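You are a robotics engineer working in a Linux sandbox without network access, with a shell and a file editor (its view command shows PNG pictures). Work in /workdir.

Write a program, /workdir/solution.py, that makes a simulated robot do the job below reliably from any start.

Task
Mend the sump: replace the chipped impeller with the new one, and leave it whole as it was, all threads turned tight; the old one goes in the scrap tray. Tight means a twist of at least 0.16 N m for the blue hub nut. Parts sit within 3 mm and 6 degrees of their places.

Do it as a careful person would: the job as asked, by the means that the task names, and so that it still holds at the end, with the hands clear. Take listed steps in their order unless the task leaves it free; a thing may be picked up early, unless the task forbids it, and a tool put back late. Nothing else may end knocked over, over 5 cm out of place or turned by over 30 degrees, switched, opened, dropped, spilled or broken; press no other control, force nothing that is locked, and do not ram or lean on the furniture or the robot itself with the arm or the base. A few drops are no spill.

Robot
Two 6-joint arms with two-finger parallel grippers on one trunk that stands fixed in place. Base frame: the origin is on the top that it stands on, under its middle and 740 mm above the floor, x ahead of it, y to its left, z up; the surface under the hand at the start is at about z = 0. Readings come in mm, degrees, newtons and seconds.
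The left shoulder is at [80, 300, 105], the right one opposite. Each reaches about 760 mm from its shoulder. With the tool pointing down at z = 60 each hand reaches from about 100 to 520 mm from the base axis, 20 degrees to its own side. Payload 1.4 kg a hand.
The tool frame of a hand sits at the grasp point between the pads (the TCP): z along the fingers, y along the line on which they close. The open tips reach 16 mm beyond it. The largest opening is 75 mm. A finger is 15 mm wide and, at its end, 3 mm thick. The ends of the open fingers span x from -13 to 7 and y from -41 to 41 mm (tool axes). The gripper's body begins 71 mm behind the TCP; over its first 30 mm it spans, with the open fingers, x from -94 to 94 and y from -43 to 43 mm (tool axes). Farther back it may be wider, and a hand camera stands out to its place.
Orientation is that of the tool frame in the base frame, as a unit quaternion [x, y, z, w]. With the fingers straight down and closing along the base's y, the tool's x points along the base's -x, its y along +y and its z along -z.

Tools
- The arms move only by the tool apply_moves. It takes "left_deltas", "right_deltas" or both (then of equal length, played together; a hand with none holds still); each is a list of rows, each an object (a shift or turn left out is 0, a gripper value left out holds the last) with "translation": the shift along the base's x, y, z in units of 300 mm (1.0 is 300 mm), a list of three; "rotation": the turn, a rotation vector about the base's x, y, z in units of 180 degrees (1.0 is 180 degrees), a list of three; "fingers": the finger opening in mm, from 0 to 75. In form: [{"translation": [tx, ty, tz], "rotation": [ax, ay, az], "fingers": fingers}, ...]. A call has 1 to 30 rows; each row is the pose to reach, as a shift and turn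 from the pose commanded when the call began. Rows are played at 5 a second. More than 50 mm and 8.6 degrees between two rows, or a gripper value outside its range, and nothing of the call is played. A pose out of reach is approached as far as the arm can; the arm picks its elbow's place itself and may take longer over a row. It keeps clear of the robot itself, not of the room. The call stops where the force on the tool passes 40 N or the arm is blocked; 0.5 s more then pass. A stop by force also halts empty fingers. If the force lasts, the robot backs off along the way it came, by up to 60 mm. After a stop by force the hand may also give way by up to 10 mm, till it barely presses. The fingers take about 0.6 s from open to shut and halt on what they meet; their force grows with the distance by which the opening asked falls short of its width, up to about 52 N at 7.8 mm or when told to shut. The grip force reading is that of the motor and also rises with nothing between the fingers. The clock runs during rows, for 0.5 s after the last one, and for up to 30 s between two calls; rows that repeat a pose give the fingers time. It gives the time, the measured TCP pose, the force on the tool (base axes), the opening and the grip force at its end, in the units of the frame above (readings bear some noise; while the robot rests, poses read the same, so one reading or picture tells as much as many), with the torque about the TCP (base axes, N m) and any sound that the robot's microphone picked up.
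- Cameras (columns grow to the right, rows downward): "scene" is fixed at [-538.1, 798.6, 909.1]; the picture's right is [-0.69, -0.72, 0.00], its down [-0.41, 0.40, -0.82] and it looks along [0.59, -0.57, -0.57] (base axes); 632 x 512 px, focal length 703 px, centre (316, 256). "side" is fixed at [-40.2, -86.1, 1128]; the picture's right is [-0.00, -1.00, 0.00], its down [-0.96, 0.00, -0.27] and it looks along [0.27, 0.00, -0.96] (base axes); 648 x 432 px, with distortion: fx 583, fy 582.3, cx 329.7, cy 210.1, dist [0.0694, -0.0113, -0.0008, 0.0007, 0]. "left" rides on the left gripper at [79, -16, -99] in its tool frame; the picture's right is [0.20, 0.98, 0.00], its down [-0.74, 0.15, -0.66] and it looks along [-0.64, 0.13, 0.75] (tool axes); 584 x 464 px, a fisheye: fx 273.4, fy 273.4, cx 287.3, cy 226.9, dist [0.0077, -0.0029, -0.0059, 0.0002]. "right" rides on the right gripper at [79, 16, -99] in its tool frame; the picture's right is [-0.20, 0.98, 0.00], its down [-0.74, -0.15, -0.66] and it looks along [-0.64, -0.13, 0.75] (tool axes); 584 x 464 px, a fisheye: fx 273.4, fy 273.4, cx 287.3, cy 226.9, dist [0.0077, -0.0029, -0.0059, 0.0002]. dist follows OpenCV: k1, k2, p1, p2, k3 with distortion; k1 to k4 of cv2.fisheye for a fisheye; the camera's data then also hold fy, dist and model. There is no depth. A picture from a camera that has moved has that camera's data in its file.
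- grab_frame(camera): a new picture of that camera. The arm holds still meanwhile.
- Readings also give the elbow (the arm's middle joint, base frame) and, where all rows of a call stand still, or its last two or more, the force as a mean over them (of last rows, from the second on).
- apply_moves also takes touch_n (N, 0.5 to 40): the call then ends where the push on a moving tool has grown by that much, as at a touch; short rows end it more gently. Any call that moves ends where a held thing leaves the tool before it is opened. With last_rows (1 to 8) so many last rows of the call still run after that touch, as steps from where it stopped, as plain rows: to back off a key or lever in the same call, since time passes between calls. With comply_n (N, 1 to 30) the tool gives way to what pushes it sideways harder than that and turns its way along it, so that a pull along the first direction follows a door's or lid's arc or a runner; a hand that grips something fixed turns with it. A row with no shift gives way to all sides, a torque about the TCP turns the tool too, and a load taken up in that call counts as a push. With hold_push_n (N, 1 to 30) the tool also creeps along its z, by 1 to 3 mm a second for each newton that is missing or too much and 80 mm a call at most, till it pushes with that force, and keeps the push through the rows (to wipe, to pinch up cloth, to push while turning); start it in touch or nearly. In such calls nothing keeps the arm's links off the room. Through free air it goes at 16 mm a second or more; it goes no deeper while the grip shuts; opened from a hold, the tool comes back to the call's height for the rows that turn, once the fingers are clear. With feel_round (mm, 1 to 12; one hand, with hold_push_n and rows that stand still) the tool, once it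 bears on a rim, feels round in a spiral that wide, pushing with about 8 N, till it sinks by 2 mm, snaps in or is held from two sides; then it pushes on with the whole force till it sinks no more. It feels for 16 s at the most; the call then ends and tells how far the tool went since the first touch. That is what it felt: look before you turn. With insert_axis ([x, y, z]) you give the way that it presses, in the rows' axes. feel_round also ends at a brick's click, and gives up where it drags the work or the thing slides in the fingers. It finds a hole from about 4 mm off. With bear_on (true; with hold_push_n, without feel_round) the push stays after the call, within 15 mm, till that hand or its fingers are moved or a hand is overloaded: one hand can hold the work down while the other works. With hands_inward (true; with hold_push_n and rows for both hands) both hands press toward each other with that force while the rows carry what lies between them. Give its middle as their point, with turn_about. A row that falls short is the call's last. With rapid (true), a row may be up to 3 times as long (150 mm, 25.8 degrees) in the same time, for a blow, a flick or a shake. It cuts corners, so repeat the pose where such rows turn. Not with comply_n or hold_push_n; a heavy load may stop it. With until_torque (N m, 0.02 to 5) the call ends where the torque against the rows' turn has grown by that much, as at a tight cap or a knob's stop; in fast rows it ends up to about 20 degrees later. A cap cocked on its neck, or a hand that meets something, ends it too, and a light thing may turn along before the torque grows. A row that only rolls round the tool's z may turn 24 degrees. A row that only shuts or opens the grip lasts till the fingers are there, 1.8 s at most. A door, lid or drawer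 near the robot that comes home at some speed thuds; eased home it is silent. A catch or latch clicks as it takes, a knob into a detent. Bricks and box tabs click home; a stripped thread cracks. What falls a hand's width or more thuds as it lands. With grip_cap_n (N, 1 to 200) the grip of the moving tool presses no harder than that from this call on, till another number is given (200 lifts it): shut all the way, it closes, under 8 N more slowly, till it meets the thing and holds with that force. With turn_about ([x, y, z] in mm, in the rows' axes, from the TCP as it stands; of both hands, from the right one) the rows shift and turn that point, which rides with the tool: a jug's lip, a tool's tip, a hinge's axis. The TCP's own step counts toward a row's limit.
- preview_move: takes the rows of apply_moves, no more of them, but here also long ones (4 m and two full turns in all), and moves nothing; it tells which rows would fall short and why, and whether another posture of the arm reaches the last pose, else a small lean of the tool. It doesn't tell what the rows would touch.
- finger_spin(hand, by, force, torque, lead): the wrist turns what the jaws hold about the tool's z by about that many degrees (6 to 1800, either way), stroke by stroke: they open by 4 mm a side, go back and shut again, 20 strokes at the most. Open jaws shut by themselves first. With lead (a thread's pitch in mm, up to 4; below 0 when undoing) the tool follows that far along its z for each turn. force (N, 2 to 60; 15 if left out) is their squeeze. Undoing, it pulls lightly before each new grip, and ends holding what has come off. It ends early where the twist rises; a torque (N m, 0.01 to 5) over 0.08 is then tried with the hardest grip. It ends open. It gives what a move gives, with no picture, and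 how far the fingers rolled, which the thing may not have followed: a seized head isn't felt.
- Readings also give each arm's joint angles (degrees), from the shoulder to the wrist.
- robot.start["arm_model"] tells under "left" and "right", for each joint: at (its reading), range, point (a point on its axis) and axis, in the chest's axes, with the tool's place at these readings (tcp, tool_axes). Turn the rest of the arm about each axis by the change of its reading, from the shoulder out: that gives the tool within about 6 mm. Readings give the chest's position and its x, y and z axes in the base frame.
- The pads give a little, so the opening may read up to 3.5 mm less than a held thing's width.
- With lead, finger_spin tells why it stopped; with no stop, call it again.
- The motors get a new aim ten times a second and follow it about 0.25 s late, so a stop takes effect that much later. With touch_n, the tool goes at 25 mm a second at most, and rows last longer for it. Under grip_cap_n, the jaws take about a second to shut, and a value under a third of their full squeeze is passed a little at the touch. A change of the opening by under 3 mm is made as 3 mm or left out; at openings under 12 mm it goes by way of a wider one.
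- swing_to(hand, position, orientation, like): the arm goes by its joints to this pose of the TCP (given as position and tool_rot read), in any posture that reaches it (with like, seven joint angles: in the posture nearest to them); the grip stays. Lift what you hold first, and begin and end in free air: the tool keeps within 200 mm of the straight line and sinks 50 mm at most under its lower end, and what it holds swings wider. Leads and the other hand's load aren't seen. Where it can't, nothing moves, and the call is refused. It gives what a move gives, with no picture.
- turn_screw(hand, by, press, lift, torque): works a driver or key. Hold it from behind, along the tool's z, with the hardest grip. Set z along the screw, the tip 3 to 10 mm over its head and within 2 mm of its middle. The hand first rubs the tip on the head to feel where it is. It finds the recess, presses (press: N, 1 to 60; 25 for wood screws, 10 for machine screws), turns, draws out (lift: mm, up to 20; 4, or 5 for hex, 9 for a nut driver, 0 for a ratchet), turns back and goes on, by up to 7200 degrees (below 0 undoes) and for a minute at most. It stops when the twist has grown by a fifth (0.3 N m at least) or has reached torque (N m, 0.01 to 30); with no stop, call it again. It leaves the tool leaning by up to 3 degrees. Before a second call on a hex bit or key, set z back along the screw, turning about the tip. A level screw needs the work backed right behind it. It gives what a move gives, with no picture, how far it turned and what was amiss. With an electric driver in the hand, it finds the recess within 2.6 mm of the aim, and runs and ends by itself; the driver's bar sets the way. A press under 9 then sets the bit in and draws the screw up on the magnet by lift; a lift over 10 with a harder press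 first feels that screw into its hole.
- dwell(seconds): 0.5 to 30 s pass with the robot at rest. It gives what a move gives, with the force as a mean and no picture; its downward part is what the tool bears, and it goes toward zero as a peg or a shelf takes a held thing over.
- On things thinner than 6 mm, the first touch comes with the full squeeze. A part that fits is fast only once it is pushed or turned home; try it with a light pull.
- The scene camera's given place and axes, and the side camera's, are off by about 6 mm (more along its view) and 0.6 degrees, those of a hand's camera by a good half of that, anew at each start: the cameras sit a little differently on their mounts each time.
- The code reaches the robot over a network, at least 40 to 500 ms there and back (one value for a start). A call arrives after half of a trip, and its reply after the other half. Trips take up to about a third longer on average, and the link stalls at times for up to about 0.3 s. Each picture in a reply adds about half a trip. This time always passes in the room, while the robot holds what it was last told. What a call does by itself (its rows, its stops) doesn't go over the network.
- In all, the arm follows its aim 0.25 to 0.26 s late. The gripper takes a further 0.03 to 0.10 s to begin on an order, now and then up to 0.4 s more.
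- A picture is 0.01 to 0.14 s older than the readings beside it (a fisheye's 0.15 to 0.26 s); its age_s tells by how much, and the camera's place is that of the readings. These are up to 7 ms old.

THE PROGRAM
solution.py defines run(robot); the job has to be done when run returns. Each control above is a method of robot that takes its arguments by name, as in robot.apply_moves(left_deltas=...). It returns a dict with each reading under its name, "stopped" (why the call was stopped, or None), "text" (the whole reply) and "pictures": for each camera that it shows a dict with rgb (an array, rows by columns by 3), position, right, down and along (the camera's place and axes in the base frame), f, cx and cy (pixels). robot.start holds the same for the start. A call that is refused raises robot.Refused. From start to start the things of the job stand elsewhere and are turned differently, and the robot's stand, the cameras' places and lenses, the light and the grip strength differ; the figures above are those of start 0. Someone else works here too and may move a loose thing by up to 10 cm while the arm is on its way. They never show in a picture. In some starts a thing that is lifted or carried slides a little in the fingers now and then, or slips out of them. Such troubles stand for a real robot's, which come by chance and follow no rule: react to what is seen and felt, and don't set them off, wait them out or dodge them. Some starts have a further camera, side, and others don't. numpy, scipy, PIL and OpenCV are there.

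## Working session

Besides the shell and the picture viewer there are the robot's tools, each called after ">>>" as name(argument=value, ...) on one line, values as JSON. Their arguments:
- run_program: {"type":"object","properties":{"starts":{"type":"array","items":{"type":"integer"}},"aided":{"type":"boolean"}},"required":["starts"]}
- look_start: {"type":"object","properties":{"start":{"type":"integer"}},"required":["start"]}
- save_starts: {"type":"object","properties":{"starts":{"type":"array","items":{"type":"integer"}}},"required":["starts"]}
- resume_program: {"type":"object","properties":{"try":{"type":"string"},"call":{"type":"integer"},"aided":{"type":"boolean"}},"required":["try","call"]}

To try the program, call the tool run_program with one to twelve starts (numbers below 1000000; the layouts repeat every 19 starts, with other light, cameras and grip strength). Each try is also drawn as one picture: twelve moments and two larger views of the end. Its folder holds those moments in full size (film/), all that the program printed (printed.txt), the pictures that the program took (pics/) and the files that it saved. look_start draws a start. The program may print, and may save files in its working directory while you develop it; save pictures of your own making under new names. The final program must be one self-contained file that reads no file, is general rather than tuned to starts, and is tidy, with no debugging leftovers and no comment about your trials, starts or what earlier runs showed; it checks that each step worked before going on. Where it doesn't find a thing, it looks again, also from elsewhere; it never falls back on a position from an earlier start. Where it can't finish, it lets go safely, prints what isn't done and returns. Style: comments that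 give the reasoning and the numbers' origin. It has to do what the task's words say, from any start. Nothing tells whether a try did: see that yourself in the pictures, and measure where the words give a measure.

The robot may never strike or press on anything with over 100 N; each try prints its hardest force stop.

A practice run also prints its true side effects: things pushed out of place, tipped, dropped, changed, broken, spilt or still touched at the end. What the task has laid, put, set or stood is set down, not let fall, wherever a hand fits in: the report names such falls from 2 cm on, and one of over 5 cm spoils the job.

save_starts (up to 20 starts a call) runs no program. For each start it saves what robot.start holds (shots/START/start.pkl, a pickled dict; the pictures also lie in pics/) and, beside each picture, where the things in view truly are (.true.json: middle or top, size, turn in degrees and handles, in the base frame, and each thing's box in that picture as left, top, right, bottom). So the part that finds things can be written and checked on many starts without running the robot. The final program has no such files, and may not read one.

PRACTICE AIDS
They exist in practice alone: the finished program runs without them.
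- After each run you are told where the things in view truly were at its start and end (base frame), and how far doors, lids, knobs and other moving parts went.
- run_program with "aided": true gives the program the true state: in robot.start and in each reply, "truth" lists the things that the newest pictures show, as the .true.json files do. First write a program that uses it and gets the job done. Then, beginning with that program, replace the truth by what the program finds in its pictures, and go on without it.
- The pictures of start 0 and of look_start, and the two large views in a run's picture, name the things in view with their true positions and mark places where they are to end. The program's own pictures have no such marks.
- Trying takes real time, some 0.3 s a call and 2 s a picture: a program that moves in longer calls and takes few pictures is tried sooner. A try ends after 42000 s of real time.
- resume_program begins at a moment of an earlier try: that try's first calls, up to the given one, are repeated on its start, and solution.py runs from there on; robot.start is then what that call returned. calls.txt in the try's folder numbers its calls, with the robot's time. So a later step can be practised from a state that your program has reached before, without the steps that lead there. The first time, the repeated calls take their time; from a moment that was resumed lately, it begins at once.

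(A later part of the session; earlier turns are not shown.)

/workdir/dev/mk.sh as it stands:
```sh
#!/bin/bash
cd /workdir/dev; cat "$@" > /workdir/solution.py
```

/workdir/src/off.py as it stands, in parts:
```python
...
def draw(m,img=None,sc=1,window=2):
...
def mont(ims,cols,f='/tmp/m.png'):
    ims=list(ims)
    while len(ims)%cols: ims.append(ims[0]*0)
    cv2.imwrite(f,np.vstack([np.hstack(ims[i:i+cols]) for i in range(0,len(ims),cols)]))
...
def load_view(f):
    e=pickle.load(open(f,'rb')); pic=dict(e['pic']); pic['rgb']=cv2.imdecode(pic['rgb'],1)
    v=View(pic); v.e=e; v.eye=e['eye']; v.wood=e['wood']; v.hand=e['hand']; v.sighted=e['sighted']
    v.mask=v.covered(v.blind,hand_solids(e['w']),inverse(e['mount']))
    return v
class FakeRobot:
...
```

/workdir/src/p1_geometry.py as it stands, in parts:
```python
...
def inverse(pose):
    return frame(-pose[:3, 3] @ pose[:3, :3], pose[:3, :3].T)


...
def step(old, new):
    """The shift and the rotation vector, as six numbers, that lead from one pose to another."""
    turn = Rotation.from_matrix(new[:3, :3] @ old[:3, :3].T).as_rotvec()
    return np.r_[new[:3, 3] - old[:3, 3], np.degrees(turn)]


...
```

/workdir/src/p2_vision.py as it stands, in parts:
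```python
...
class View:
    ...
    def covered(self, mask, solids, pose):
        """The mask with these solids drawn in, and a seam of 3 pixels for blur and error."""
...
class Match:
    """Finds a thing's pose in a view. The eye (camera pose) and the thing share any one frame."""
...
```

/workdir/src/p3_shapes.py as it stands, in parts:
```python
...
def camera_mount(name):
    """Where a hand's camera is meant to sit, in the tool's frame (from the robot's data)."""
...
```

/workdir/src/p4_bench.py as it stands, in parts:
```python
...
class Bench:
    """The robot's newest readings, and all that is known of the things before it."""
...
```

```bash
cd /workdir; cat src/p7_job.py src/dev.py src/off.py src/mk.sh dev/l.py
```

```text
# ---------------------------------------------------------------------------------------------
# The job
# ---------------------------------------------------------------------------------------------

NUT_GRIP = 20  # the pads then slip at about 0.5 N m, which spares the thread
TIGHT = 0.38  # N m as read: the 0.16 asked for, 0.1 of the wrist's friction, and a reserve


class Job:
    def __init__(self, robot):
        self.bench = Bench(robot)
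        self.hands = [Hand(self.bench, name) for name in ('left', 'right')]
        self.planner = Planner(self.bench, self.hands)
        self.undone = 0  # how far the nut is from where it was tight

    # Looking round

    def lookout(self, hand, bearing=-15, out=220, roll=0):
        """A pose high over the bench, by default the hand's rest. Angles count inward."""
        bearing, roll = -hand.side * bearing, -hand.side * roll
        return pointing(hand.foot + heading(bearing) * out + (0, 0, 185), bearing + roll)

    def make_way(self, hand=None):
        for other in self.hands:
            rest = self.lookout(other)
            if other is not hand and np.linalg.norm(step(other.pose, rest)[:3]) > 30:
                other.travel(rest)

    def survey(self):
        """Both hands look all over the bench. This calibrates them, too."""
        views = []
        for hand in self.hands:
            self.make_way(hand)
            seen = []
            for post in (10, 260, 25), (50, 250, 0), (85, 190, -35), (30, 180, -40), (-15, 220, 0):
                hand.travel(self.lookout(hand, *post), fingers=75)
                view = hand.look()
                seen += [view] if view.sighted or len(hand.sightings) >= 3 else []
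            if len(hand.sightings) < 3:
                raise Mishap(f'the {hand.name} hand has not seen the sump')
            hand.wood = wood_in(seen)
            for view in seen:
                view.compare_with(hand.wood)
            views += seen
        self.bench.chart(views)
        for part in self.bench.parts:
            if part.state in ('loose', 'lost') and not self.bench.find(part, views):
                part.state = 'lost'

    def begin(self):
        for hand in self.hands:
            hand.slide(self.lookout(hand), pace=30)
        self.survey()
        self.planner.find_berths()

    def over(self, hand, place):
        """A pose from which the hand has a free view of a place on the table."""
        bearing, out = hand.polar(place)
        return pointing(hand.foot + heading(bearing) * np.clip(out - 30, 170, 400) + (0, 0, 175),
                        bearing)

    def search(self, hand, part):
        """Finds a part that is not where it was: it may have been moved, or have fallen."""
        views = []
        for aside in (0, 0, 0), (-70, 70, 0), (-70, -70, 0):
            hand.travel(self.over(hand, part.pose[:3, 3] + aside), fingers=75)
            views.append(hand.look())
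            if self.bench.find(part, views, within=160):
                return
        part.state = 'lost'
        raise Mishap(f'the {part.name} is not where it was')

    # Taking and setting down

    def plan(self, part, goal):
        way = self.planner.carry(part, [(0, goal)])
        if way is None:
            raise Mishap(f'neither hand can take the {part.name} where it belongs')
        self.make_way(way.hand)
        return way

    def reach_for(self, part, goal):
        """Brings open fingers round the part's hub, ready to take it to the goal."""
        for _ in range(4):
            way = self.plan(part, goal)
            hand, before = way.hand, part.pose
            tool = part.pose @ inverse(way.grip)
            seated = part.state == 'seated'
            hand.travel(raised(tool, 165 - tool[2, 3] if seated else 65), fingers=75)
            view = hand.look()
            if seated:
                self.see_seated(part, view)
            elif not self.bench.find(part, [view], within=130):
                self.search(hand, part)
                continue
            change = step(before, part.pose)
            if np.linalg.norm(change[:3]) < 15 and abs(change[5]) < 10:
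                tool = part.pose @ inverse(way.grip)
                hand.slide(raised(tool, 25), fingers=part.hub + GAP)
                hand.settle(raised(tool, 20), 2)
                hand.slide(tool)
                hand.settle(tool, 0.8)
                return way
        raise Mishap(f'the {part.name} does not stay in one place')

    def see_seated(self, part, view):
        """Finds how the spray arm is turned, for it spins freely."""
        if part is self.bench.arm:
            matches = [Match(view, view.eye, part.shape, part.pose @ upright((0, 0, 0), turn), view.mask)
                       .fit([1, 1, 1, 0.3, 0.3, 5], part.seat[:3, 3], (8, 5, 3, 2))
                       for turn in range(-90, 90, 5)]
            best = max(matches, key=lambda match: match.count)
            part.pose = upright(part.seat[:3, 3], yaw_of(best.pose))

    def lift(self, hand):
        part = hand.held
        top = hand.carrying(raised(part.pose, self.planner.lift_from(part, part.pose)))
        hand.slide(top, pace=10)
        hand.settle(top, 2)
        if step(hand.pose, top)[2] > 4:
            raise Mishap(f'the {part.name} sticks')
        hand.look()

    def set_down(self, hand, pose, state):
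        name = hand.held.name
        hand.travel(raised(hand.carrying(pose), 50))
        hand.look()
        hand.slide(raised(hand.carrying(pose), 14))
        hand.settle(raised(hand.carrying(pose), 10), 3)
        if hand.lower(hand.carrying(pose)) > 7:
            raise Mishap(f'something is in the way of the {name}')
        hand.relax()
        hand.let_go(state)
        hand.slide(raised(hand.pose, 55))

    def free_berth(self, part):
        """The place where a part is to wait, after a new look at it."""
        for _ in range(4):
            berth = self.planner.berths[part]
            hand = self.plan(part, berth).hand
            hand.travel(self.over(hand, berth[:3, 3]), fingers=75)
            if self.bench.is_free(part, berth, hand.look()):
                return berth
            self.planner.find_berths()
        raise Mishap(f'no place stays free for the {part.name}')

    # The nut

    def stroke(self, way, start, end):
        """The tool's poses as it turns with the nut; 0 is where an undoing stroke ends."""
        height = self.bench.nut.seat[2, 3] + self.undone * PITCH / 360
        yaw = yaw_of(way.goal if way.goal[2, 3] > 50 else self.bench.nut.seat)
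        angles = np.linspace(start, end, 2 + int(abs(end - start) / 7.6))[1:]
        return [upright((0, 0, height), yaw + angle) @ inverse(way.grip) for angle in angles]

    def undo_nut(self, way):
        hand, nut = way.hand, self.bench.nut
        top = nut.pose
        while self.undone < 3600:
            back = self.stroke(way, 0, -STROKE)
            hand.follow(back)
            hand.settle(back[-1], 1.2)
            nut.pose = back[-1] @ way.grip
            hand.take(nut, NUT_GRIP)
            self.undone += STROKE
            turn = self.stroke(way, -STROKE, 0)
            # Towards the stroke's end the hand pulls, so that a free nut comes up at once.
            hand.follow([raised(pose, pull) for pose, pull in zip(turn, np.linspace(0, 10, len(turn)))])
            if step(turn[-1], hand.pose)[2] > 6:
                nut.pose = turn[-1] @ way.grip
                hand.set_fingers(0)
                return
            hand.follow(turn[-1:])
            hand.let_go('seated')
            nut.pose = turn[-1] @ way.grip
        raise GiveUp('the nut does not come off')

    def tighten_nut(self, way):
        hand, nut = way.hand, self.bench.nut
        while self.undone > -720:
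            if not hand.held:
                back = self.stroke(way, -STROKE, 0)
                hand.follow(back)
                hand.settle(back[-1], 1.2)
                nut.pose = back[-1] @ way.grip
                hand.take(nut, NUT_GRIP)
            self.undone -= STROKE
            turn = [raised(pose, -3) for pose in self.stroke(way, 0, -STROKE)]
            if not hand.follow(turn, until_torque=0.12):
                # The twist has begun to rise: go on by 3 degrees at a time.
                for angle in np.arange(wrapped(yaw_of(hand.pose) - yaw_of(turn[-1])), 0, -3):
                    hand.follow([stepped(turn[-1], np.r_[0, 0, 0, 0, 0, angle], nut.seat[:3, 3])])
                    if abs(hand.reading('torque')[2]) > TIGHT:
                        hand.relax()
                        hand.let_go('seated')
                        return
            hand.let_go('seated')
        raise Mishap('the nut does not draw tight')

    # The steps

    def take_off(self, part):
        way = self.reach_for(part, self.free_berth(part))
        if part is self.bench.nut:
            self.undo_nut(way)
        else:
            way.hand.take(part)
        self.lift(way.hand)
        self.set_down(way.hand, way.goal, 'loose')

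    def scrap(self, part):
        bench = self.bench
        way = self.reach_for(part, raised(bench.tray.pose, 4))
        hand = way.hand
        hand.take(part)
        rest, start = hand.aim, hand.pose
        for force in range(6, 37, 3):
            hand.press(rest, force)
            if step(start, hand.pose)[2] > 6:
                break
        else:
            raise Mishap(f'the {part.name} does not come off')
        hand.relax()
        self.lift(hand)
        hand.travel(self.over(hand, bench.tray.pose[:3, 3]))
        if not bench.find(bench.tray, [hand.look()], within=130):
            raise Mishap('the tray is not where it was')
        self.set_down(hand, upright((*bench.tray.pose[:2, 3], 4), yaw_of(way.goal)), 'scrapped')

    def fit_impeller(self, part):
        way = self.reach_for(part, part.seat)
        hand = way.hand
        hand.take(part)
        self.lift(hand)
        hand.travel(raised(hand.carrying(way.goal), 90))
        hand.look()
        hand.slide(raised(hand.carrying(way.goal), 20))
        hand.look()
        for height in 16, 13, 10, 7, 4:
            hand.settle(raised(hand.carrying(way.goal), height), 0.5)
        hand.lower(hand.carrying(way.goal))
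        hand.relax()
        rest = hand.aim
        for force in range(6, 34, 3):
            hand.press(rest, -force)
            if self.bench.heard('snap'):
                break
        hand.play([rest])
        if hand.comes_up():
            raise Mishap(f'the {part.name} has not snapped on')
        hand.let_go('seated')
        hand.slide(raised(hand.pose, 90))

    def put_on(self, part):
        way = self.reach_for(part, part.seat)
        hand = way.hand
        hand.take(part)
        self.lift(hand)

        def at(height):
            return hand.carrying(upright((0, 0, height), yaw_of(way.goal)))

        hand.travel(at(STUD_TOP + 10))
        hand.look()
        if part is self.bench.nut:
            for height in 6, 3:
                hand.settle(at(STUD_TOP + height), 0.5)
            hand.lower(at(STUD_TOP - 1))
            hand.relax()
            hand.set_fingers(0, NUT_GRIP)
            self.tighten_nut(way)
        else:
            hand.settle(at(STUD_TOP + 4), 1.5)
            hand.slide(at(POST_TOP + 8))
            hand.look()
            for height in 8, 5, 2.5:
                hand.settle(at(POST_TOP + height), 0.4)
            if hand.lower(at(POST_TOP - 5)) > 3:
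                raise Mishap(f'the {part.name} stands on the post')
            if hand.lower(at(part.seat[2, 3])) > 3:
                raise Mishap(f'the {part.name} sticks on the post')
            hand.relax()
            hand.let_go('seated')
        hand.slide(raised(hand.pose, 165 - hand.pose[2, 3]))
        hand.look()


def run(robot):
    job = Job(robot)
    bench = job.bench
    job.begin()
    for part in bench.stack:
        job.take_off(part)
    job.scrap(bench.old)
    job.fit_impeller(bench.new)
    for part in bench.stack[::-1]:
        job.put_on(part)
    job.make_way()




# ---- development hooks (not part of the final program) ----
import pickle, time, traceback
np.set_printoptions(suppress=True, linewidth=250, precision=2)
_log = open('log.txt', 'w', buffering=1)
def log(*a): print(*a, file=_log)
_moves = []
_call = Bench.call
def _logged_call(self, control, **kw):
    r = _call(self, control, **kw); self.ncall = getattr(self, 'ncall', 0) + 1
    extra = [l for l in r['text'].split('\n') if not (l.startswith(('left_', 'right_', 'chest', 't:')) or 'joints allow' in l)]
    if extra: log('   !!', r['t'], extra)
    return r
Bench.call = _logged_call
_play = Hand.play
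def _logged_play(self, aims, *a, **kw):
    q0, a0 = self.joints, self.aim
    try: return _play(self, aims, *a, **kw)
    finally:
        import sys
        f = sys._getframe(1); names = []
        while f and len(names) < 3:
            if not f.f_code.co_name.startswith(('_', '<', 'follow')): names.append(f.f_code.co_name)
            f = f.f_back
        T = self.pose; r = self.bench.reply
        hp = (T @ self.in_hand) if self.held else None
        tr = [(t['centre'], t['yaw'], t['tilt']) for t in r.get('truth') or [] if self.held and 'centre' in t and t['name'].endswith(self.held.name)]
        log(f"{r['t']:.0f}", self.name[0], '<'.join(names), T[:3, 3].round(1), f'yaw {yaw_of(T):.0f} tilt {180-slant_of(T):.1f}', 'F', self.reading('wrist_force'), 'T', self.reading('torque'), 'w', self.opening,
            '' if hp is None else f'part {hp[:3,3].round(1)} sl {slant_of(hp):.1f}', *tr)
        _moves.append(dict(hand=self.name, t=r['t'], by=names, q0=q0, a0=a0, aims=np.array(aims), aim=self.aim, q=self.joints, F=self.reading('wrist_force'), T=self.reading('torque'), p=self.reading('position'), held=self.held and self.held.name, stopped=r['stopped']))
Hand.play = _logged_play
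_fit = Match.fit
_fits = []
def _logged_fit(self, *a, **kw):
    p0 = self.pose; _fit(self, *a, **kw)
    _fits.append(f'{getattr(self.shape, "__name__", "?")}:{self.share:.2f}/{self.count} d{step(p0, self.pose).round(1)}'); return self
Match.fit = _logged_fit
_vinit = View.__init__
def _v(self, pic): _vinit(self, pic); self.pic = pic
View.__init__ = _v
_look = Hand.look; _n = [0]
def _logged_look(self):
    _n[0] += 1; before = dict(offsets=self.offsets.copy(), origin=self.origin.copy(), in_hand=self.in_hand, n=len(self.sightings))
    if _fits: log('     fits', *_fits); _fits.clear()
    v = _look(self)
    pic = dict(v.pic); pic['rgb'] = cv2.imencode('.png', np.asarray(pic['rgb']))[1]
    pickle.dump(dict(pic=pic, hand=self.name, q=self.joints, w=self.opening, mount=self.mount, eye=v.eye, before=before, offsets=self.offsets, origin=self.origin, sighted=v.sighted,
                     sighting=self.sightings[-1] if v.sighted else None, held=self.held and self.held.name, in_hand=self.in_hand, wood=self.wood, truth=self.bench.reply.get('truth'),
                     parts={p.name: (p.state, p.pose) for p in self.bench.parts}), open(f'look_{_n[0]:03d}.pkl', 'wb'))
    log(f'  LOOK {_n[0]}', self.name[0], v.sighted, *_fits, 'S', self.origin.round(1), '' if not self.held else f'inhand {self.in_hand[:3,3].round(1)}'); _fits.clear()
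    return v
Hand.look = _logged_look
_run = run
def run(robot):
    t0 = time.time()
    try: _run(robot)
    except Exception: log(traceback.format_exc()); print(traceback.format_exc()[-600:])
    pickle.dump((_moves, {k: robot.start[k] for k in ('arm_model', 'chest position', 'chest axes') if k in robot.start}), open('moves.pkl', 'wb'))
    log('real', time.time() - t0, 'cpu', time.process_time())
_carry = Planner.carry
def _logged_carry(self, part, goals):
    t = time.process_time(); w = _carry(self, part, goals)
    if w is None: log('  PLAN', part.name, None); return w
    T0, T1 = part.pose @ inverse(w.grip), w.goal @ inverse(w.grip)
    log('  PLAN', part.name, w.hand.name, f'cost {w.cost:.1f} from', part.pose[:3, 3].round(), 'to', w.goal[:3, 3].round(), f'yaws {yaw_of(T0):.0f} {yaw_of(T1):.0f} tilt {180 - slant_of(T0):.0f} cpu {time.process_time() - t:.1f}')
    return w
Planner.carry = _logged_carry
_find = Bench.find
def _logged_find(self, part, views, **kw):
    ok = _find(self, part, views, **kw); log('  FIND', part.name, ok, part.pose[:3, 3].round(1), f'yaw {yaw_of(part.pose):.1f}', *_fits[-2:]); _fits.clear(); return ok
Bench.find = _logged_find
_allows = Hand.allows
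def _logged_allows(self, pose):
    ok = _allows(self, pose)
    if not ok: log('  refused', self.name, pose[:3, 3].round(), f'yaw {yaw_of(pose):.0f}')
    return ok
Hand.allows = _logged_allows
# offline helpers
import os; os.environ['OMP_NUM_THREADS']='1'; os.environ['OPENBLAS_NUM_THREADS']='1'
import glob,pickle,sys,time
for _f in sorted(glob.glob('/workdir/src/p[0-9]*.py')): exec(compile(open(_f).read(),_f,'exec'))
np.set_printoptions(suppress=True,linewidth=200,precision=2)
def draw(m,img=None,sc=1,window=2):
    v=m.view
    if img is None: img=cv2.resize(np.uint8(np.clip(v.image,0,255))[...,::-1],None,fx=sc,fy=sc,interpolation=cv2.INTER_CUBIC)
    P,uv,n,t=m.outline()
    if not len(P): return img
    o,c=v.edge_offsets(uv,n,t,window)
    for p,a,b in zip(uv,o,c):
        cv2.circle(img,tuple(np.int32(((p+.5)*sc-.5)*16)),16,(0,255,0) if b>.035 and abs(a)<1 else (0,0,255),-1,cv2.LINE_AA,4)
    return img
def mont(ims,cols,f='/tmp/m.png'):
    ims=list(ims)
    while len(ims)%cols: ims.append(ims[0]*0)
    cv2.imwrite(f,np.vstack([np.hstack(ims[i:i+cols]) for i in range(0,len(ims),cols)]))
def find_mount(view,name,w):
    eye=camera_mount(name); e=finger_edges(w)
    m=Match(view,eye,lambda _:[(e,[])],np.eye(4),view.blind)
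    m.seek(lattice(*[np.arange(-8,8.1)]*3),eye[:3,3],2.5).fit([3,3,3,.25,.25,.25],eye[:3,3],(4,3,2,2))
    return inverse(m.pose)@eye,m
def old_snap(f,closed=True,st=0):
    h='left' if 'left' in f else 'right'
    d=pickle.load(open(f'/workdir/shots/{st}/start.pkl','rb')); M,_=find_mount(View(d['pictures'][h]),h,74.9)
    e=pickle.load(open(f'/workdir/runs/{f}.pkl','rb')); v=View(e['pic']); mk=v.covered(v.blind,hand_solids(e['w']),inverse(M))
    dq=np.array({'left':[-.41,.75,-.39,1.28,.13,-1.94],'right':[-0.41,1.16,-0.94,2.25,1.27,-2.09]}[h])
    T=frame((-283,-60,0))@Chain(d,h).forward(e['q']+dq)[0]
    m=Match(v,T@M,lambda eye:sump_layers(eye,closed),np.eye(4),mk).fit([4,4,4,.5,.5,.5],T[:3,3],(8,5,3,2,2))
    T=inverse(m.pose)@T
    return v,T,M,mk,m,e
def top(v,eye,c,z,half,res):
    G=lattice(np.arange(-half[0],half[0],res),np.arange(-half[1],half[1],res),[z]).reshape(len(np.arange(-half[0],half[0],res)),-1,3)
    return sample(v.image,v.pixels(placed(inverse(eye)@c,G)))
def load_view(f):
    e=pickle.load(open(f,'rb')); pic=dict(e['pic']); pic['rgb']=cv2.imdecode(pic['rgb'],1)
    v=View(pic); v.e=e; v.eye=e['eye']; v.wood=e['wood']; v.hand=e['hand']; v.sighted=e['sighted']
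    v.mask=v.covered(v.blind,hand_solids(e['w']),inverse(e['mount']))
    return v
class FakeRobot:
    def __init__(s,st): s.start=pickle.load(open(f'/workdir/shots/{st}/start.pkl','rb'))
def mapimg(a): return np.ascontiguousarray(a[::-1,::-1])
#!/bin/bash
cd /workdir/src; cat p[0-9]*.py "$@" > /workdir/solution.py; python3 -m py_compile /workdir/solution.py
import sys,re
# compact log: dev/l.py run from_t to_t [regex-to-drop]
f=sys.argv[1]; a=float(sys.argv[2]); b=float(sys.argv[3]); drop=sys.argv[4] if len(sys.argv)>4 else '^$'
t=0
for l in open(f'/workdir/runs/{f}/log.txt'):
    m=re.match(r'(\d+) ',l)
    if m: t=int(m.group(1))
    if a<=t<=b and not re.search(drop,l):
        l=re.sub(r'<(run|take_off|put_on)\b','',l.rstrip()); l=re.sub(r'\[ +','[',l); l=re.sub(r' +',' ',l); l=re.sub(r'\.0\b','',l); l=re.sub(r' T \[\S+ \S+ (\S+?) ?\]',r' Tz \1',l)
        print(l[:230])
```

```bash
cd /workdir; tail -n 28 runs/024_start10/log.txt | cut -c1-260; echo ------; tail -n 200 runs/024_start13/log.txt | grep -v refused | tail -n 25| cut -c1-260; grep refused runs/024_start13/log.txt | tail -n 100 | awk '{print $2,$3,$4,$5,$6}' | sort | uniq -c | sort -rn | head -20
```

```text
470 l settle<lift<take_off [  3.1  -7.5 155.2] yaw -75 tilt 11.2 F [-5.1 11.1 -7.7] T [-0.29 -0.17  0.01] w 36.5 part [  3.6  -9.3 133.5] sl 2.0 ([237.0, -100.0, 145.0], -90.0, 2)
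471 l settle<lift<take_off [  1.1  -4.6 151.1] yaw -75 tilt 10.0 F [-2.3  6.2 -6.1] T [-0.36 -0.15  0.  ] w 36.5 part [  1.4  -5.9 129.4] sl 0.8 ([236.0, -97.0, 140.0], -90.0, 1)
472 l settle<lift<take_off [  1.6  -5.2 153.9] yaw -75 tilt 10.5 F [ 0.5  2.4 -3. ] T [-0.41 -0.12  0.  ] w 36.5 part [  2.   -6.7 132.2] sl 1.3 ([236.0, -98.0, 143.0], -90.0, 2)
473 l settle<lift<take_off [  1.7  -2.8 153.6] yaw -75 tilt 10.0 F [ 2.7 -9.2  1.6] T [-0.39 -0.1   0.  ] w 36.5 part [  2.1  -4.1 131.8] sl 0.9 ([235.0, -96.0, 143.0], -90.0, 1)
474 l settle<lift<take_off [  0.3  -0.8 154. ] yaw -75 tilt 9.8 F [-1.7  3.9 -5.2] T [-0.47 -0.22  0.04] w 36.5 part [  0.6  -2.1 132.2] sl 0.6 ([234.0, -94.0, 143.0], -90.0, 1)
  LOOK 21 l True screen_shape:0.69/68 d[-0.1 -0.1 -0.3 -0.2 -0.8  0. ] shape:0.71/47 d[-1.1  3.4 -2.7 -0.1 -0.7 -0.3] S [213.9 -90.2  -2.5] inhand [ 3.4 -0.  21.3]
479 l travel<set_down<take_off [ 79.3 231.8  81.3] yaw -30 tilt 4.0 F [ 1.8 -0.3 -1.2] T [ 0.01  0.05 -0.01] w 36.5 part [ 77.6 232.7  59.8] sl 4.3 ([312.0, 139.0, 71.0], -46.0, 4)
  LOOK 22 l True screen_shape:0.80/79 d[-0.4  0.8 -0.5  0.6  1.4  0. ] shape:0.75/95 d[ 1.7 -1.7  0.5 -1.   0.5 -0.4] S [212.7 -89.8  -7.1] inhand [ 2.8  0.8 21.9]
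482 l slide<set_down<take_off [ 84.1 227.7  40.1] yaw -30 tilt 7.0 F [ 0.5 -0.3  0.3] T [-0.01  0.04 -0.03] w 36.1 part [ 84.5 228.5  18.1] sl 1.8 ([321.0, 135.0, 20.0], -45.0, 0)
483 l settle<set_down<take_off [ 88.  226.7  33.9] yaw -30 tilt 8.1 F [ 4.1 -2.6 -0.3] T [0.04 0.03 0.04] w 36.1 part [ 88.8 227.3  11.9] sl 0.7 ([324.0, 133.0, 13.0], -45.0, 1)
484 l settle<set_down<take_off [ 87.3 226.   33.7] yaw -30 tilt 8.4 F [ 4.8 -4.4  2.8] T [0.22 0.25 0.02] w 36.5 part [ 88.1 226.5  11.7] sl 0.4 ([324.0, 133.0, 13.0], -45.0, 1)
485 l settle<set_down<take_off [ 87.3 226.3  33.2] yaw -30 tilt 8.3 F [0.  0.6 1.9] T [ 0.11  0.14 -0.02] w 36.1 part [ 88.1 226.9  11.2] sl 0.5 ([324.0, 133.0, 13.0], -45.0, 1)
486 l slide<lower<set_down [ 88.  225.4  30.1] yaw -30 tilt 8.5 F [-1.1  0.9 12. ] T [0.23 0.1  0.04] w 36.1 part [ 88.9 226.    8.1] sl 0.3 ([325.0, 133.0, 11.0], -45.0, 0)
Traceback (most recent call last):
  File "solution.py", line 1485, in run
    try: _run(robot)
         ~~~~^^^^^^^
  File "solution.py", line 1421, in run
    job.take_off(part)
    ~~~~~~~~~~~~^^^^^^
  File "solution.py", line 1337, in take_off
    self.set_down(way.hand, way.goal, 'loose')
    ~~~~~~~~~~~~~^^^^^^^^^^^^^^^^^^^^^^^^^^^^^
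  File "solution.py", line 1259, in set_down
    raise Mishap(f'something is in the way of the {name}')
<run_path>.Mishap: something is in the way of the filter screen

real 524.1396019458771 cpu 21.815316783
------
  PLAN chipped impeller None
Traceback (most recent call last):
  File "solution.py", line 1485, in run
    try: _run(robot)
         ~~~~^^^^^^^
  File "solution.py", line 1422, in run
    job.scrap(bench.old)
    ~~~~~~~~~^^^^^^^^^^^
  File "solution.py", line 1341, in scrap
    way = self.reach_for(part, raised(bench.tray.pose, 4))
  File "solution.py", line 1213, in reach_for
    way = self.plan(part, goal)
  File "solution.py", line 1206, in plan
    raise Mishap(f'neither hand can take the {part.name} where it belongs')
<run_path>.Mishap: neither hand can take the chipped impeller where it belongs

real 653.9291877746582 cpu 18.808783079
     13 right [ 2. -50. 72.]
     13 right [ -4. -48. 72.]
     13 right [ -4. -47. 72.]
     13 right [ -4. -45. 72.]
     13 right [ -3. -49. 72.]
      9 right [ 1. -50. 72.]
      9 right [ -4. -46. 72.]
      9 right [ -2. -50. 72.]
      5 right [ -1. -50. 72.]
      3 right [ -0. -50. 72.]
```

```bash
cd /workdir; ls runs/024_start13 | grep -v look_ ; tail -n 3 runs/024_start13/calls.txt | cut -c1-600; grep -v refused runs/024_start13/log.txt | grep -v '^  File\|^    ' | tail -n 14| cut -c1-240; grep PLAN runs/024_start13/log.txt
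```

```text
calls.txt
film
film.png
log.txt
moves.pkl
pics
printed.txt
solution.py
881 522.3 s preview_move
882 522.4 s preview_move
883 522.5 s preview_move
440 l slide<lift<take_off [ -1.6  -0.3 156. ] yaw -30 tilt 6.1 F [-6.4  4.5 -5.7] T [-0.03 -0.07 -0.05] w 37.1 part [ -1.6  -0.4 132. ] sl 0.2 ([332.0, 111.0, 143.0], -90.0, 0)
  LOOK 21 l True screen_shape:0.86/83 d[ 0.6 -0.  -0.7 -0.2  0.7  0. ] shape:0.87/53 d[-1.4 -0.4 -0.5  0.1  0.6  0.1] S [344.2 111.6   1.7] inhand [ 2.8  0.  23.2]
446 l travel<set_down<take_off [-132.4 -225.9   74.8] yaw -74 tilt 6.6 F [ 1.1 -2.1  1.4] T [0.05 0.01 0.06] w 37.1 part [-132.6 -225.8   51.4] sl 0.5 ([203.0, -114.0, 58.0], -134.0, 0)
  LOOK 22 l True screen_shape:0.74/73 d[-0.6  0.5 -1.1  0.8  1.6 -0. ] shape:0.88/38 d[-1.5 -0.4  2.2  0.1  0.2  0.1] S [344.8 111.9   1.9] inhand [ 2.   0.5 23.2]
448 l slide<set_down<take_off [-134.9 -224.8   32.7] yaw -75 tilt 5.7 F [ 1.6 -4.6  0. ] T [0.08 0.05 0.02] w 37.1 part [-134.3 -224.9    9.4] sl 1.0 ([200.0, -113.0, 17.0], -135.0, 1)
450 l slide<lower<set_down [-136.6 -224.8   27.1] yaw -75 tilt 7.3 F [ 1.7 -5.3  2.7] T [0.18 0.22 0.  ] w 37.1 part [-135.7 -225.6    3.9] sl 0.7 ([199.0, -112.0, 12.0], -135.0, 1)
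450 l relax<set_down<take_off [-137.  -224.6   27.4] yaw -75 tilt 7.3 F [ 2.6 -8.9 -0.8] T [0.03 0.03 0.  ] w 37.1 part [-136.  -225.3    4.2] sl 0.7 ([198.0, -112.0, 12.0], -135.0, 1)
451 l set_fingers<let_go<set_down [-136.9 -224.7   29.6] yaw -75 tilt 7.8 F [-1.   1.1 -1. ] T [ 0.    0.   -0.03] w 51.1 
453 l slide<set_down<take_off [-136.9 -224.6   86.2] yaw -75 tilt 8.5 F [-1.1  3.6 -1.5] T [-0.07  0.02  0.01] w 51.1 
  PLAN chipped impeller None
Traceback (most recent call last):
<run_path>.Mishap: neither hand can take the chipped impeller where it belongs

real 653.9291877746582 cpu 18.808783079
  PLAN spray arm left cost 13.6 from [ 0.  0. 94.] to [ 15. 165.   0.] yaws -90 -0 tilt 6 cpu 3.0
  PLAN filter screen left cost 11.8 from [ 0.  0. 72.] to [-135. -225.    0.] yaws -30 -75 tilt 6 cpu 0.6
  PLAN hub nut left cost 11.9 from [  0.   0. 115.] to [-150.  -75.    0.] yaws 30 -60 tilt 6 cpu 2.3
  PLAN hub nut left cost 9.1 from [  0.   0. 115.] to [-150.  -75.    0.] yaws 30 -60 tilt 6 cpu 0.4
  PLAN hub nut left cost 9.1 from [  0.   0. 115.] to [-150.  -75.    0.] yaws 30 -60 tilt 6 cpu 0.5
  PLAN spray arm left cost 10.8 from [ 0.  0. 94.] to [ 15. 165.   0.] yaws -90 -0 tilt 6 cpu 0.1
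  PLAN spray arm left cost 10.8 from [ 0.  0. 94.] to [ 15. 165.   0.] yaws -90 -0 tilt 6 cpu 0.1
  PLAN filter screen left cost 7.4 from [ 0.  0. 72.] to [-135. -225.    0.] yaws -30 -75 tilt 6 cpu 0.4
  PLAN filter screen left cost 7.4 from [ 0.  0. 72.] to [-135. -225.    0.] yaws -30 -75 tilt 6 cpu 0.4
  PLAN chipped impeller None
```

```bash
cd /workdir; for s in 0 3 10 13; do echo == $s; grep LOOK runs/024_start$s/log.txt | sed -E 's/ d\[[^]]*\]//g' | cut -c1-150 | tail -n +11; done
```

```text
== 0
  LOOK 11 l True shape:0.95/159 S [277.2  60.4   0.6] 
  LOOK 12 l True shape:1.00/182 S [277.8  59.8   0.8] 
  LOOK 13 l True nut_shape:0.97/35 shape:0.99/147 S [277.3  59.9   2.2] inhand [-0.7  0.3 22.6]
  LOOK 14 l True nut_shape:0.97/36 shape:0.81/112 S [277.2  61.1   1.5] inhand [-1.1  0.4 23.2]
  LOOK 15 l True shape:0.93/125 S [276.7  60.3  -0.2] 
  LOOK 16 l True shape:0.99/188 S [277.4  60.3   1. ] 
  LOOK 17 l True spray_arm_shape:0.57/44 shape:1.00/164 S [277.6  60.2   2.1] inhand [ 4.6 -1.3 15. ]
  LOOK 18 l True spray_arm_shape:0.70/55 shape:0.84/89 S [277.4  60.1   2.2] inhand [-2.1 -1.8 14.1]
  LOOK 19 l True shape:0.93/25 S [276.5  60.1   0.3] 
  LOOK 20 l True shape:0.99/223 S [277.2  59.9   2.8] 
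  LOOK 21 l True screen_shape:0.84/81 shape:0.95/76 S [277.2  60.    3.5] inhand [-0.6  0.2 21.2]
  LOOK 22 l False screen_shape:0.74/72 shape:0.00/0 S [276.8  60.2   0.7] inhand [-1.2 -0.  21.7]
  LOOK 23 r True shape:0.88/197 S [276.1  58.   -2.1] 
  LOOK 24 r True shape:0.84/38 shape:0.65/129 S [276.2  58.    0.2] inhand [ 0.3 -0.  24.3]
  LOOK 25 r True shape:0.21/10 shape:0.83/215 S [274.9  59.    0.1] inhand [ 0.3 -0.  24.3]
  LOOK 26 r True shape:0.14/7 shape:0.63/113 S [275.   58.   -2.2] inhand [ 0.3 -0.  24.3]
  LOOK 27 l True shape:0.80/133 S [277.7  59.   -1.5] 
  LOOK 28 l True shape:0.80/36 shape:0.72/108 S [278.7  58.4  -3. ] inhand [ 2.2 -0.1 22.9]
  LOOK 29 l True shape:0.80/37 shape:0.85/192 S [277.8  60.5   0.7] inhand [ 2.2 -0.  23.3]
  LOOK 30 l True shape:0.82/37 shape:0.64/117 S [276.8  61.3   2.9] inhand [ 2.   0.  23.4]
  LOOK 31 l False shape:0.00/0 S [276.7  59.9   0.4] 
  LOOK 32 l False screen_shape:0.85/82 shape:0.00/0 S [276.9  60.    0.5] inhand [ 0.1  0.3 19.7]
  LOOK 33 l True screen_shape:0.81/79 shape:0.97/71 S [277.4  59.7   2.3] inhand [ 0.7  0.1 19.1]
  LOOK 34 l True screen_shape:0.82/80 shape:0.99/73 S [277.3  59.6   1.9] inhand [ 0.7  0.2 19.2]
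  LOOK 35 l True shape:1.00/218 S [277.4  59.4   3.3] 
  LOOK 36 l True shape:0.84/108 S [276.9  60.2   1.8] 
  LOOK 37 l True spray_arm_shape:0.50/41 shape:0.85/93 S [277.   60.2   2.5] inhand [-5.9 -1.  20.9]
  LOOK 38 l True spray_arm_shape:0.50/40 shape:0.99/171 S [277.3  59.7   2.4] inhand [ 1.2 -0.2 23.1]
  LOOK 39 l True spray_arm_shape:0.57/47 shape:0.99/168 S [277.2  59.6   1.9] inhand [ 1.  -0.4 23.5]
== 3
  LOOK 11 l True shape:0.87/130 S [336.   60.3   0.8] 
  LOOK 12 l True shape:0.99/164 S [337.5  60.1   1.2] 
  LOOK 13 l True nut_shape:0.97/37 shape:0.98/143 S [337.5  59.9   1.2] inhand [ 0.7  0.4 22.4]
  LOOK 14 l True nut_shape:0.97/37 shape:0.85/57 S [336.2  59.5   2.5] inhand [ 0.2  0.5 23.1]
  LOOK 15 l True shape:0.84/133 S [334.6  59.3   1.3] 
  LOOK 16 l True shape:0.99/174 S [337.   59.3   2.2] 
  LOOK 17 l True spray_arm_shape:0.68/56 shape:0.99/152 S [337.   59.3   2.3] inhand [ 3.8 -0.6 18.8]
  LOOK 18 l True spray_arm_shape:0.64/53 shape:0.85/123 S [333.2  60.2  -1.9] inhand [-0.1 -1.6 17.5]
== 10
  LOOK 11 r True shape:0.96/102 S [235.7 -86.    2.9] 
  LOOK 12 r True shape:1.00/198 S [235.7 -86.6   1.7] 
  LOOK 13 r True nut_shape:0.82/32 shape:0.99/186 S [234.6 -86.5   1.9] inhand [ 0.3 -0.1 24.3]
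  LOOK 14 r True nut_shape:0.82/32 shape:0.80/70 S [238.6 -86.4   0.7] inhand [-0.  -0.3 24.8]
  LOOK 15 r False shape:0.00/0 S [233.5 -88.    0.9] 
  LOOK 16 r True shape:1.00/193 S [236.1 -86.8   2.2] 
  LOOK 17 r True spray_arm_shape:0.51/39 shape:0.99/164 S [235.8 -86.9   3.4] inhand [ 4.5  1.2 15.3]
  LOOK 18 r False spray_arm_shape:0.63/47 shape:0.00/0 S [233.9 -87.9   0.9] inhand [-0.3  1.8 14.1]
  LOOK 19 l True shape:0.86/205 S [210.2 -91.4  -2.9] 
  LOOK 20 l True shape:0.97/194 S [214.2 -94.6   0. ] 
  LOOK 21 l True screen_shape:0.69/68 shape:0.71/47 S [213.9 -90.2  -2.5] inhand [ 3.4 -0.  21.3]
  LOOK 22 l True screen_shape:0.80/79 shape:0.75/95 S [212.7 -89.8  -7.1] inhand [ 2.8  0.8 21.9]
== 13
  LOOK 11 l True shape:0.91/148 S [343.6 111.3   1.2] 
  LOOK 12 l True shape:0.99/180 S [343.5 110.2   1.6] 
  LOOK 13 l True nut_shape:0.97/35 shape:1.00/153 S [344.  109.6   0.8] inhand [-1.1  0.4 22.3]
  LOOK 14 l True nut_shape:1.00/36 shape:0.77/105 S [343.5 111.5   1.7] inhand [-1.5  0.6 22.9]
  LOOK 15 l True shape:0.91/181 S [343.8 111.4   1.4] 
  LOOK 16 l True shape:1.00/176 S [343.8 111.9   1.4] 
  LOOK 17 l True spray_arm_shape:0.58/46 shape:0.99/146 S [344.5 111.2   1.5] inhand [ 5.2 -0.4 17.9]
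  LOOK 18 l True spray_arm_shape:0.58/45 shape:0.79/103 S [344.3 111.4   0.5] inhand [ 6.4 -0.4 17.2]
  LOOK 19 l True shape:0.89/106 S [344.6 111.6   1.7] 
  LOOK 20 l True shape:0.99/206 S [343.8 111.6   1.2] 
  LOOK 21 l True screen_shape:0.86/83 shape:0.87/53 S [344.2 111.6   1.7] inhand [ 2.8  0.  23.2]
  LOOK 22 l True screen_shape:0.74/73 shape:0.88/38 S [344.8 111.9   1.9] inhand [ 2.   0.5 23.2]
```

```bash
cd /workdir/src; cat > /tmp/a.py <<'E'
exec(open('/workdir/src/off.py').read())
def setup(v,st=0):
    b=Bench(FakeRobot(st))
    for p in b.parts: p.state,p.pose=v.e['parts'][p.name]
    held=[p for p in b.parts if p.name==v.e['held']]
    v.mask0=v.mask
    if held: v.mask=v.covered(v.mask,held[0].solids,inverse(v.e['mount'])@v.e['in_hand'])
    return b,(held[0] if held else None)
if __name__=='__main__':
    ims=[]
    for f in sys.argv[1:]:
        r,n=f.split(':'); v=load_view(f'/workdir/runs/{r}/look_{int(n):03d}.pkl'); b,h=setup(v)
        m=Match(v,v.eye,b.shape,np.eye(4),v.mask); im=draw(m,sc=1.5)
        if h: draw(Match(v,v.e['mount'],h.shape,v.e['in_hand'],v.mask0),im,sc=1.5)
        print(f,step(camera_mount(v.hand),v.e['mount']),v.e['offsets'],v.e['origin']); ims.append(im)
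    mont(ims,2)
E
cp /tmp/a.py /workdir/dev/ov.py; python3 /workdir/dev/ov.py 024_start10:22 024_start10:21 024_start0:30 024_start0:26; grep LOOK ../runs/024_start10/log.txt | head -10 | cut -c1-200
```

```text
024_start10:22 [ 1.23  1.3   5.82 -0.37 -0.14  0.04] [0.16 0.63 1.15 4.66 1.76 0.19] [212.72 -89.75  -7.13]
024_start10:21 [ 1.23  1.3   5.82 -0.37 -0.14  0.04] [-0.22  1.21  0.52  4.92  1.45 -0.02] [213.91 -90.19  -2.54]
024_start0:30 [ 2.35 -1.14  3.   -0.03 -0.04 -0.13] [ 0.06 -0.03 -0.3   1.9   0.31 -1.55] [276.76  61.32   2.91]
024_start0:26 [-2.03 -0.28  1.15 -0.38  0.16  0.08] [ 0.28  0.47 -0.58  2.69  2.03 -1.59] [274.97  58.04  -2.24]
  LOOK 1 l True shape:0.86/135 d[ 4.8 -0.2 -4.8  1.8 -3.6  4. ] S [214.4 -89.8  -3.5] 
  LOOK 2 l True shape:0.95/189 d[-1.   5.2  3.9  2.1  1.2 -1. ] S [210.5 -92.   -3.2] 
  LOOK 3 l True shape:0.84/91 d[-3.6 -1.2  2.6 -1.8  0.9 -1. ] S [208.2 -94.8  -5.2] 
  LOOK 4 l True shape:0.94/81 d[ 3.2  2.5  1.2 -0.   0.6  0.2] S [210.6 -88.8  -2.8] 
  LOOK 5 l False shape:0.00/0 d[0. 0. 0. 0. 0. 0.] S [211.1 -90.5  -3.3] 
  LOOK 6 r True shape:0.94/153 d[ 0.6  2.6 -2.5  0.7  0.4  1. ] S [237.5 -95.9   0.1] 
  LOOK 7 r True shape:0.99/201 d[-3.2 -2.4  4.1 -0.8  3.2  0.1] S [235.1 -86.6   1.1] 
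  LOOK 8 r True shape:0.88/167 d[-3.8 -1.7  1.7 -0.6  1.5 -0. ] S [235.1 -87.4   0.4] 
  LOOK 9 r True shape:0.99/156 d[ 0.5 -2.  -1.2 -0.2  0.3 -0.2] S [234.8 -89.1   0.9] 
  LOOK 10 r True shape:0.95/59 d[-3.  -2.5 -4.4 -0.4  0.3  0. ] S [230.9 -87.9   0.7] 
```

View /tmp/m.png

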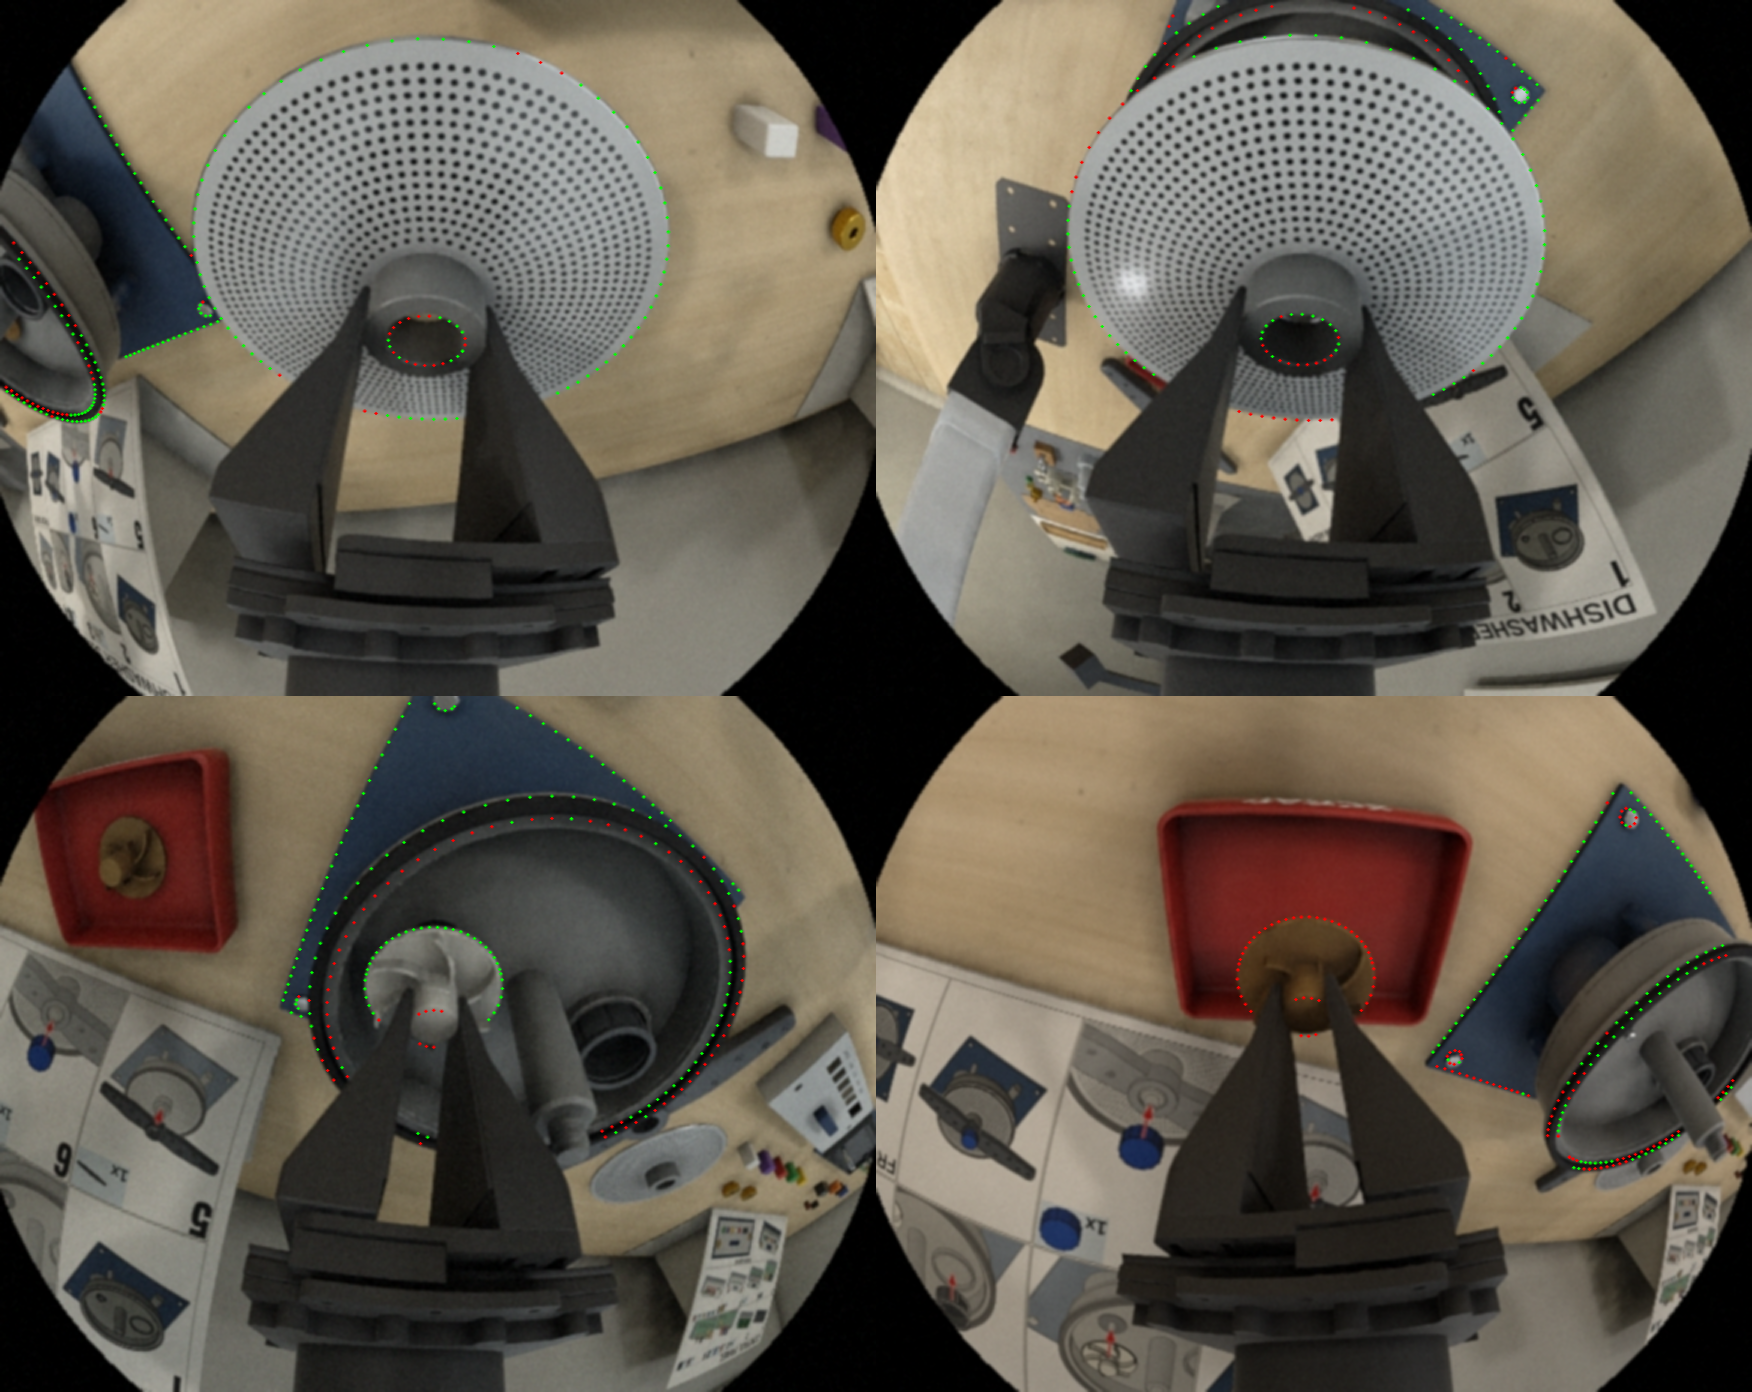

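```bash
cd /workdir/src; cat > /tmp/b.py <<'E'
exec(open('/workdir/src/off.py').read())
ims=[]
for r,n,box in [('024_start0',23,(130,20,430,260)),('024_start0',26,(384,120,584,340)),('024_start0',25,(130,20,430,260)),('024_start0',28,(0,100,300,340))]:
    v=load_view(f'/workdir/runs/{r}/look_{n:03d}.pkl')
    im=np.uint8(255*(np.asarray(cv2.imdecode(v.e['pic']['rgb'],1))/255.)**0.6)[...,::-1]
    ims.append(cv2.resize(im,None,fx=1.6,fy=1.6,interpolation=cv2.INTER_CUBIC)[:560])
mont(ims,2)
E
python3 /tmp/b.py
```

```text
(no output)
```

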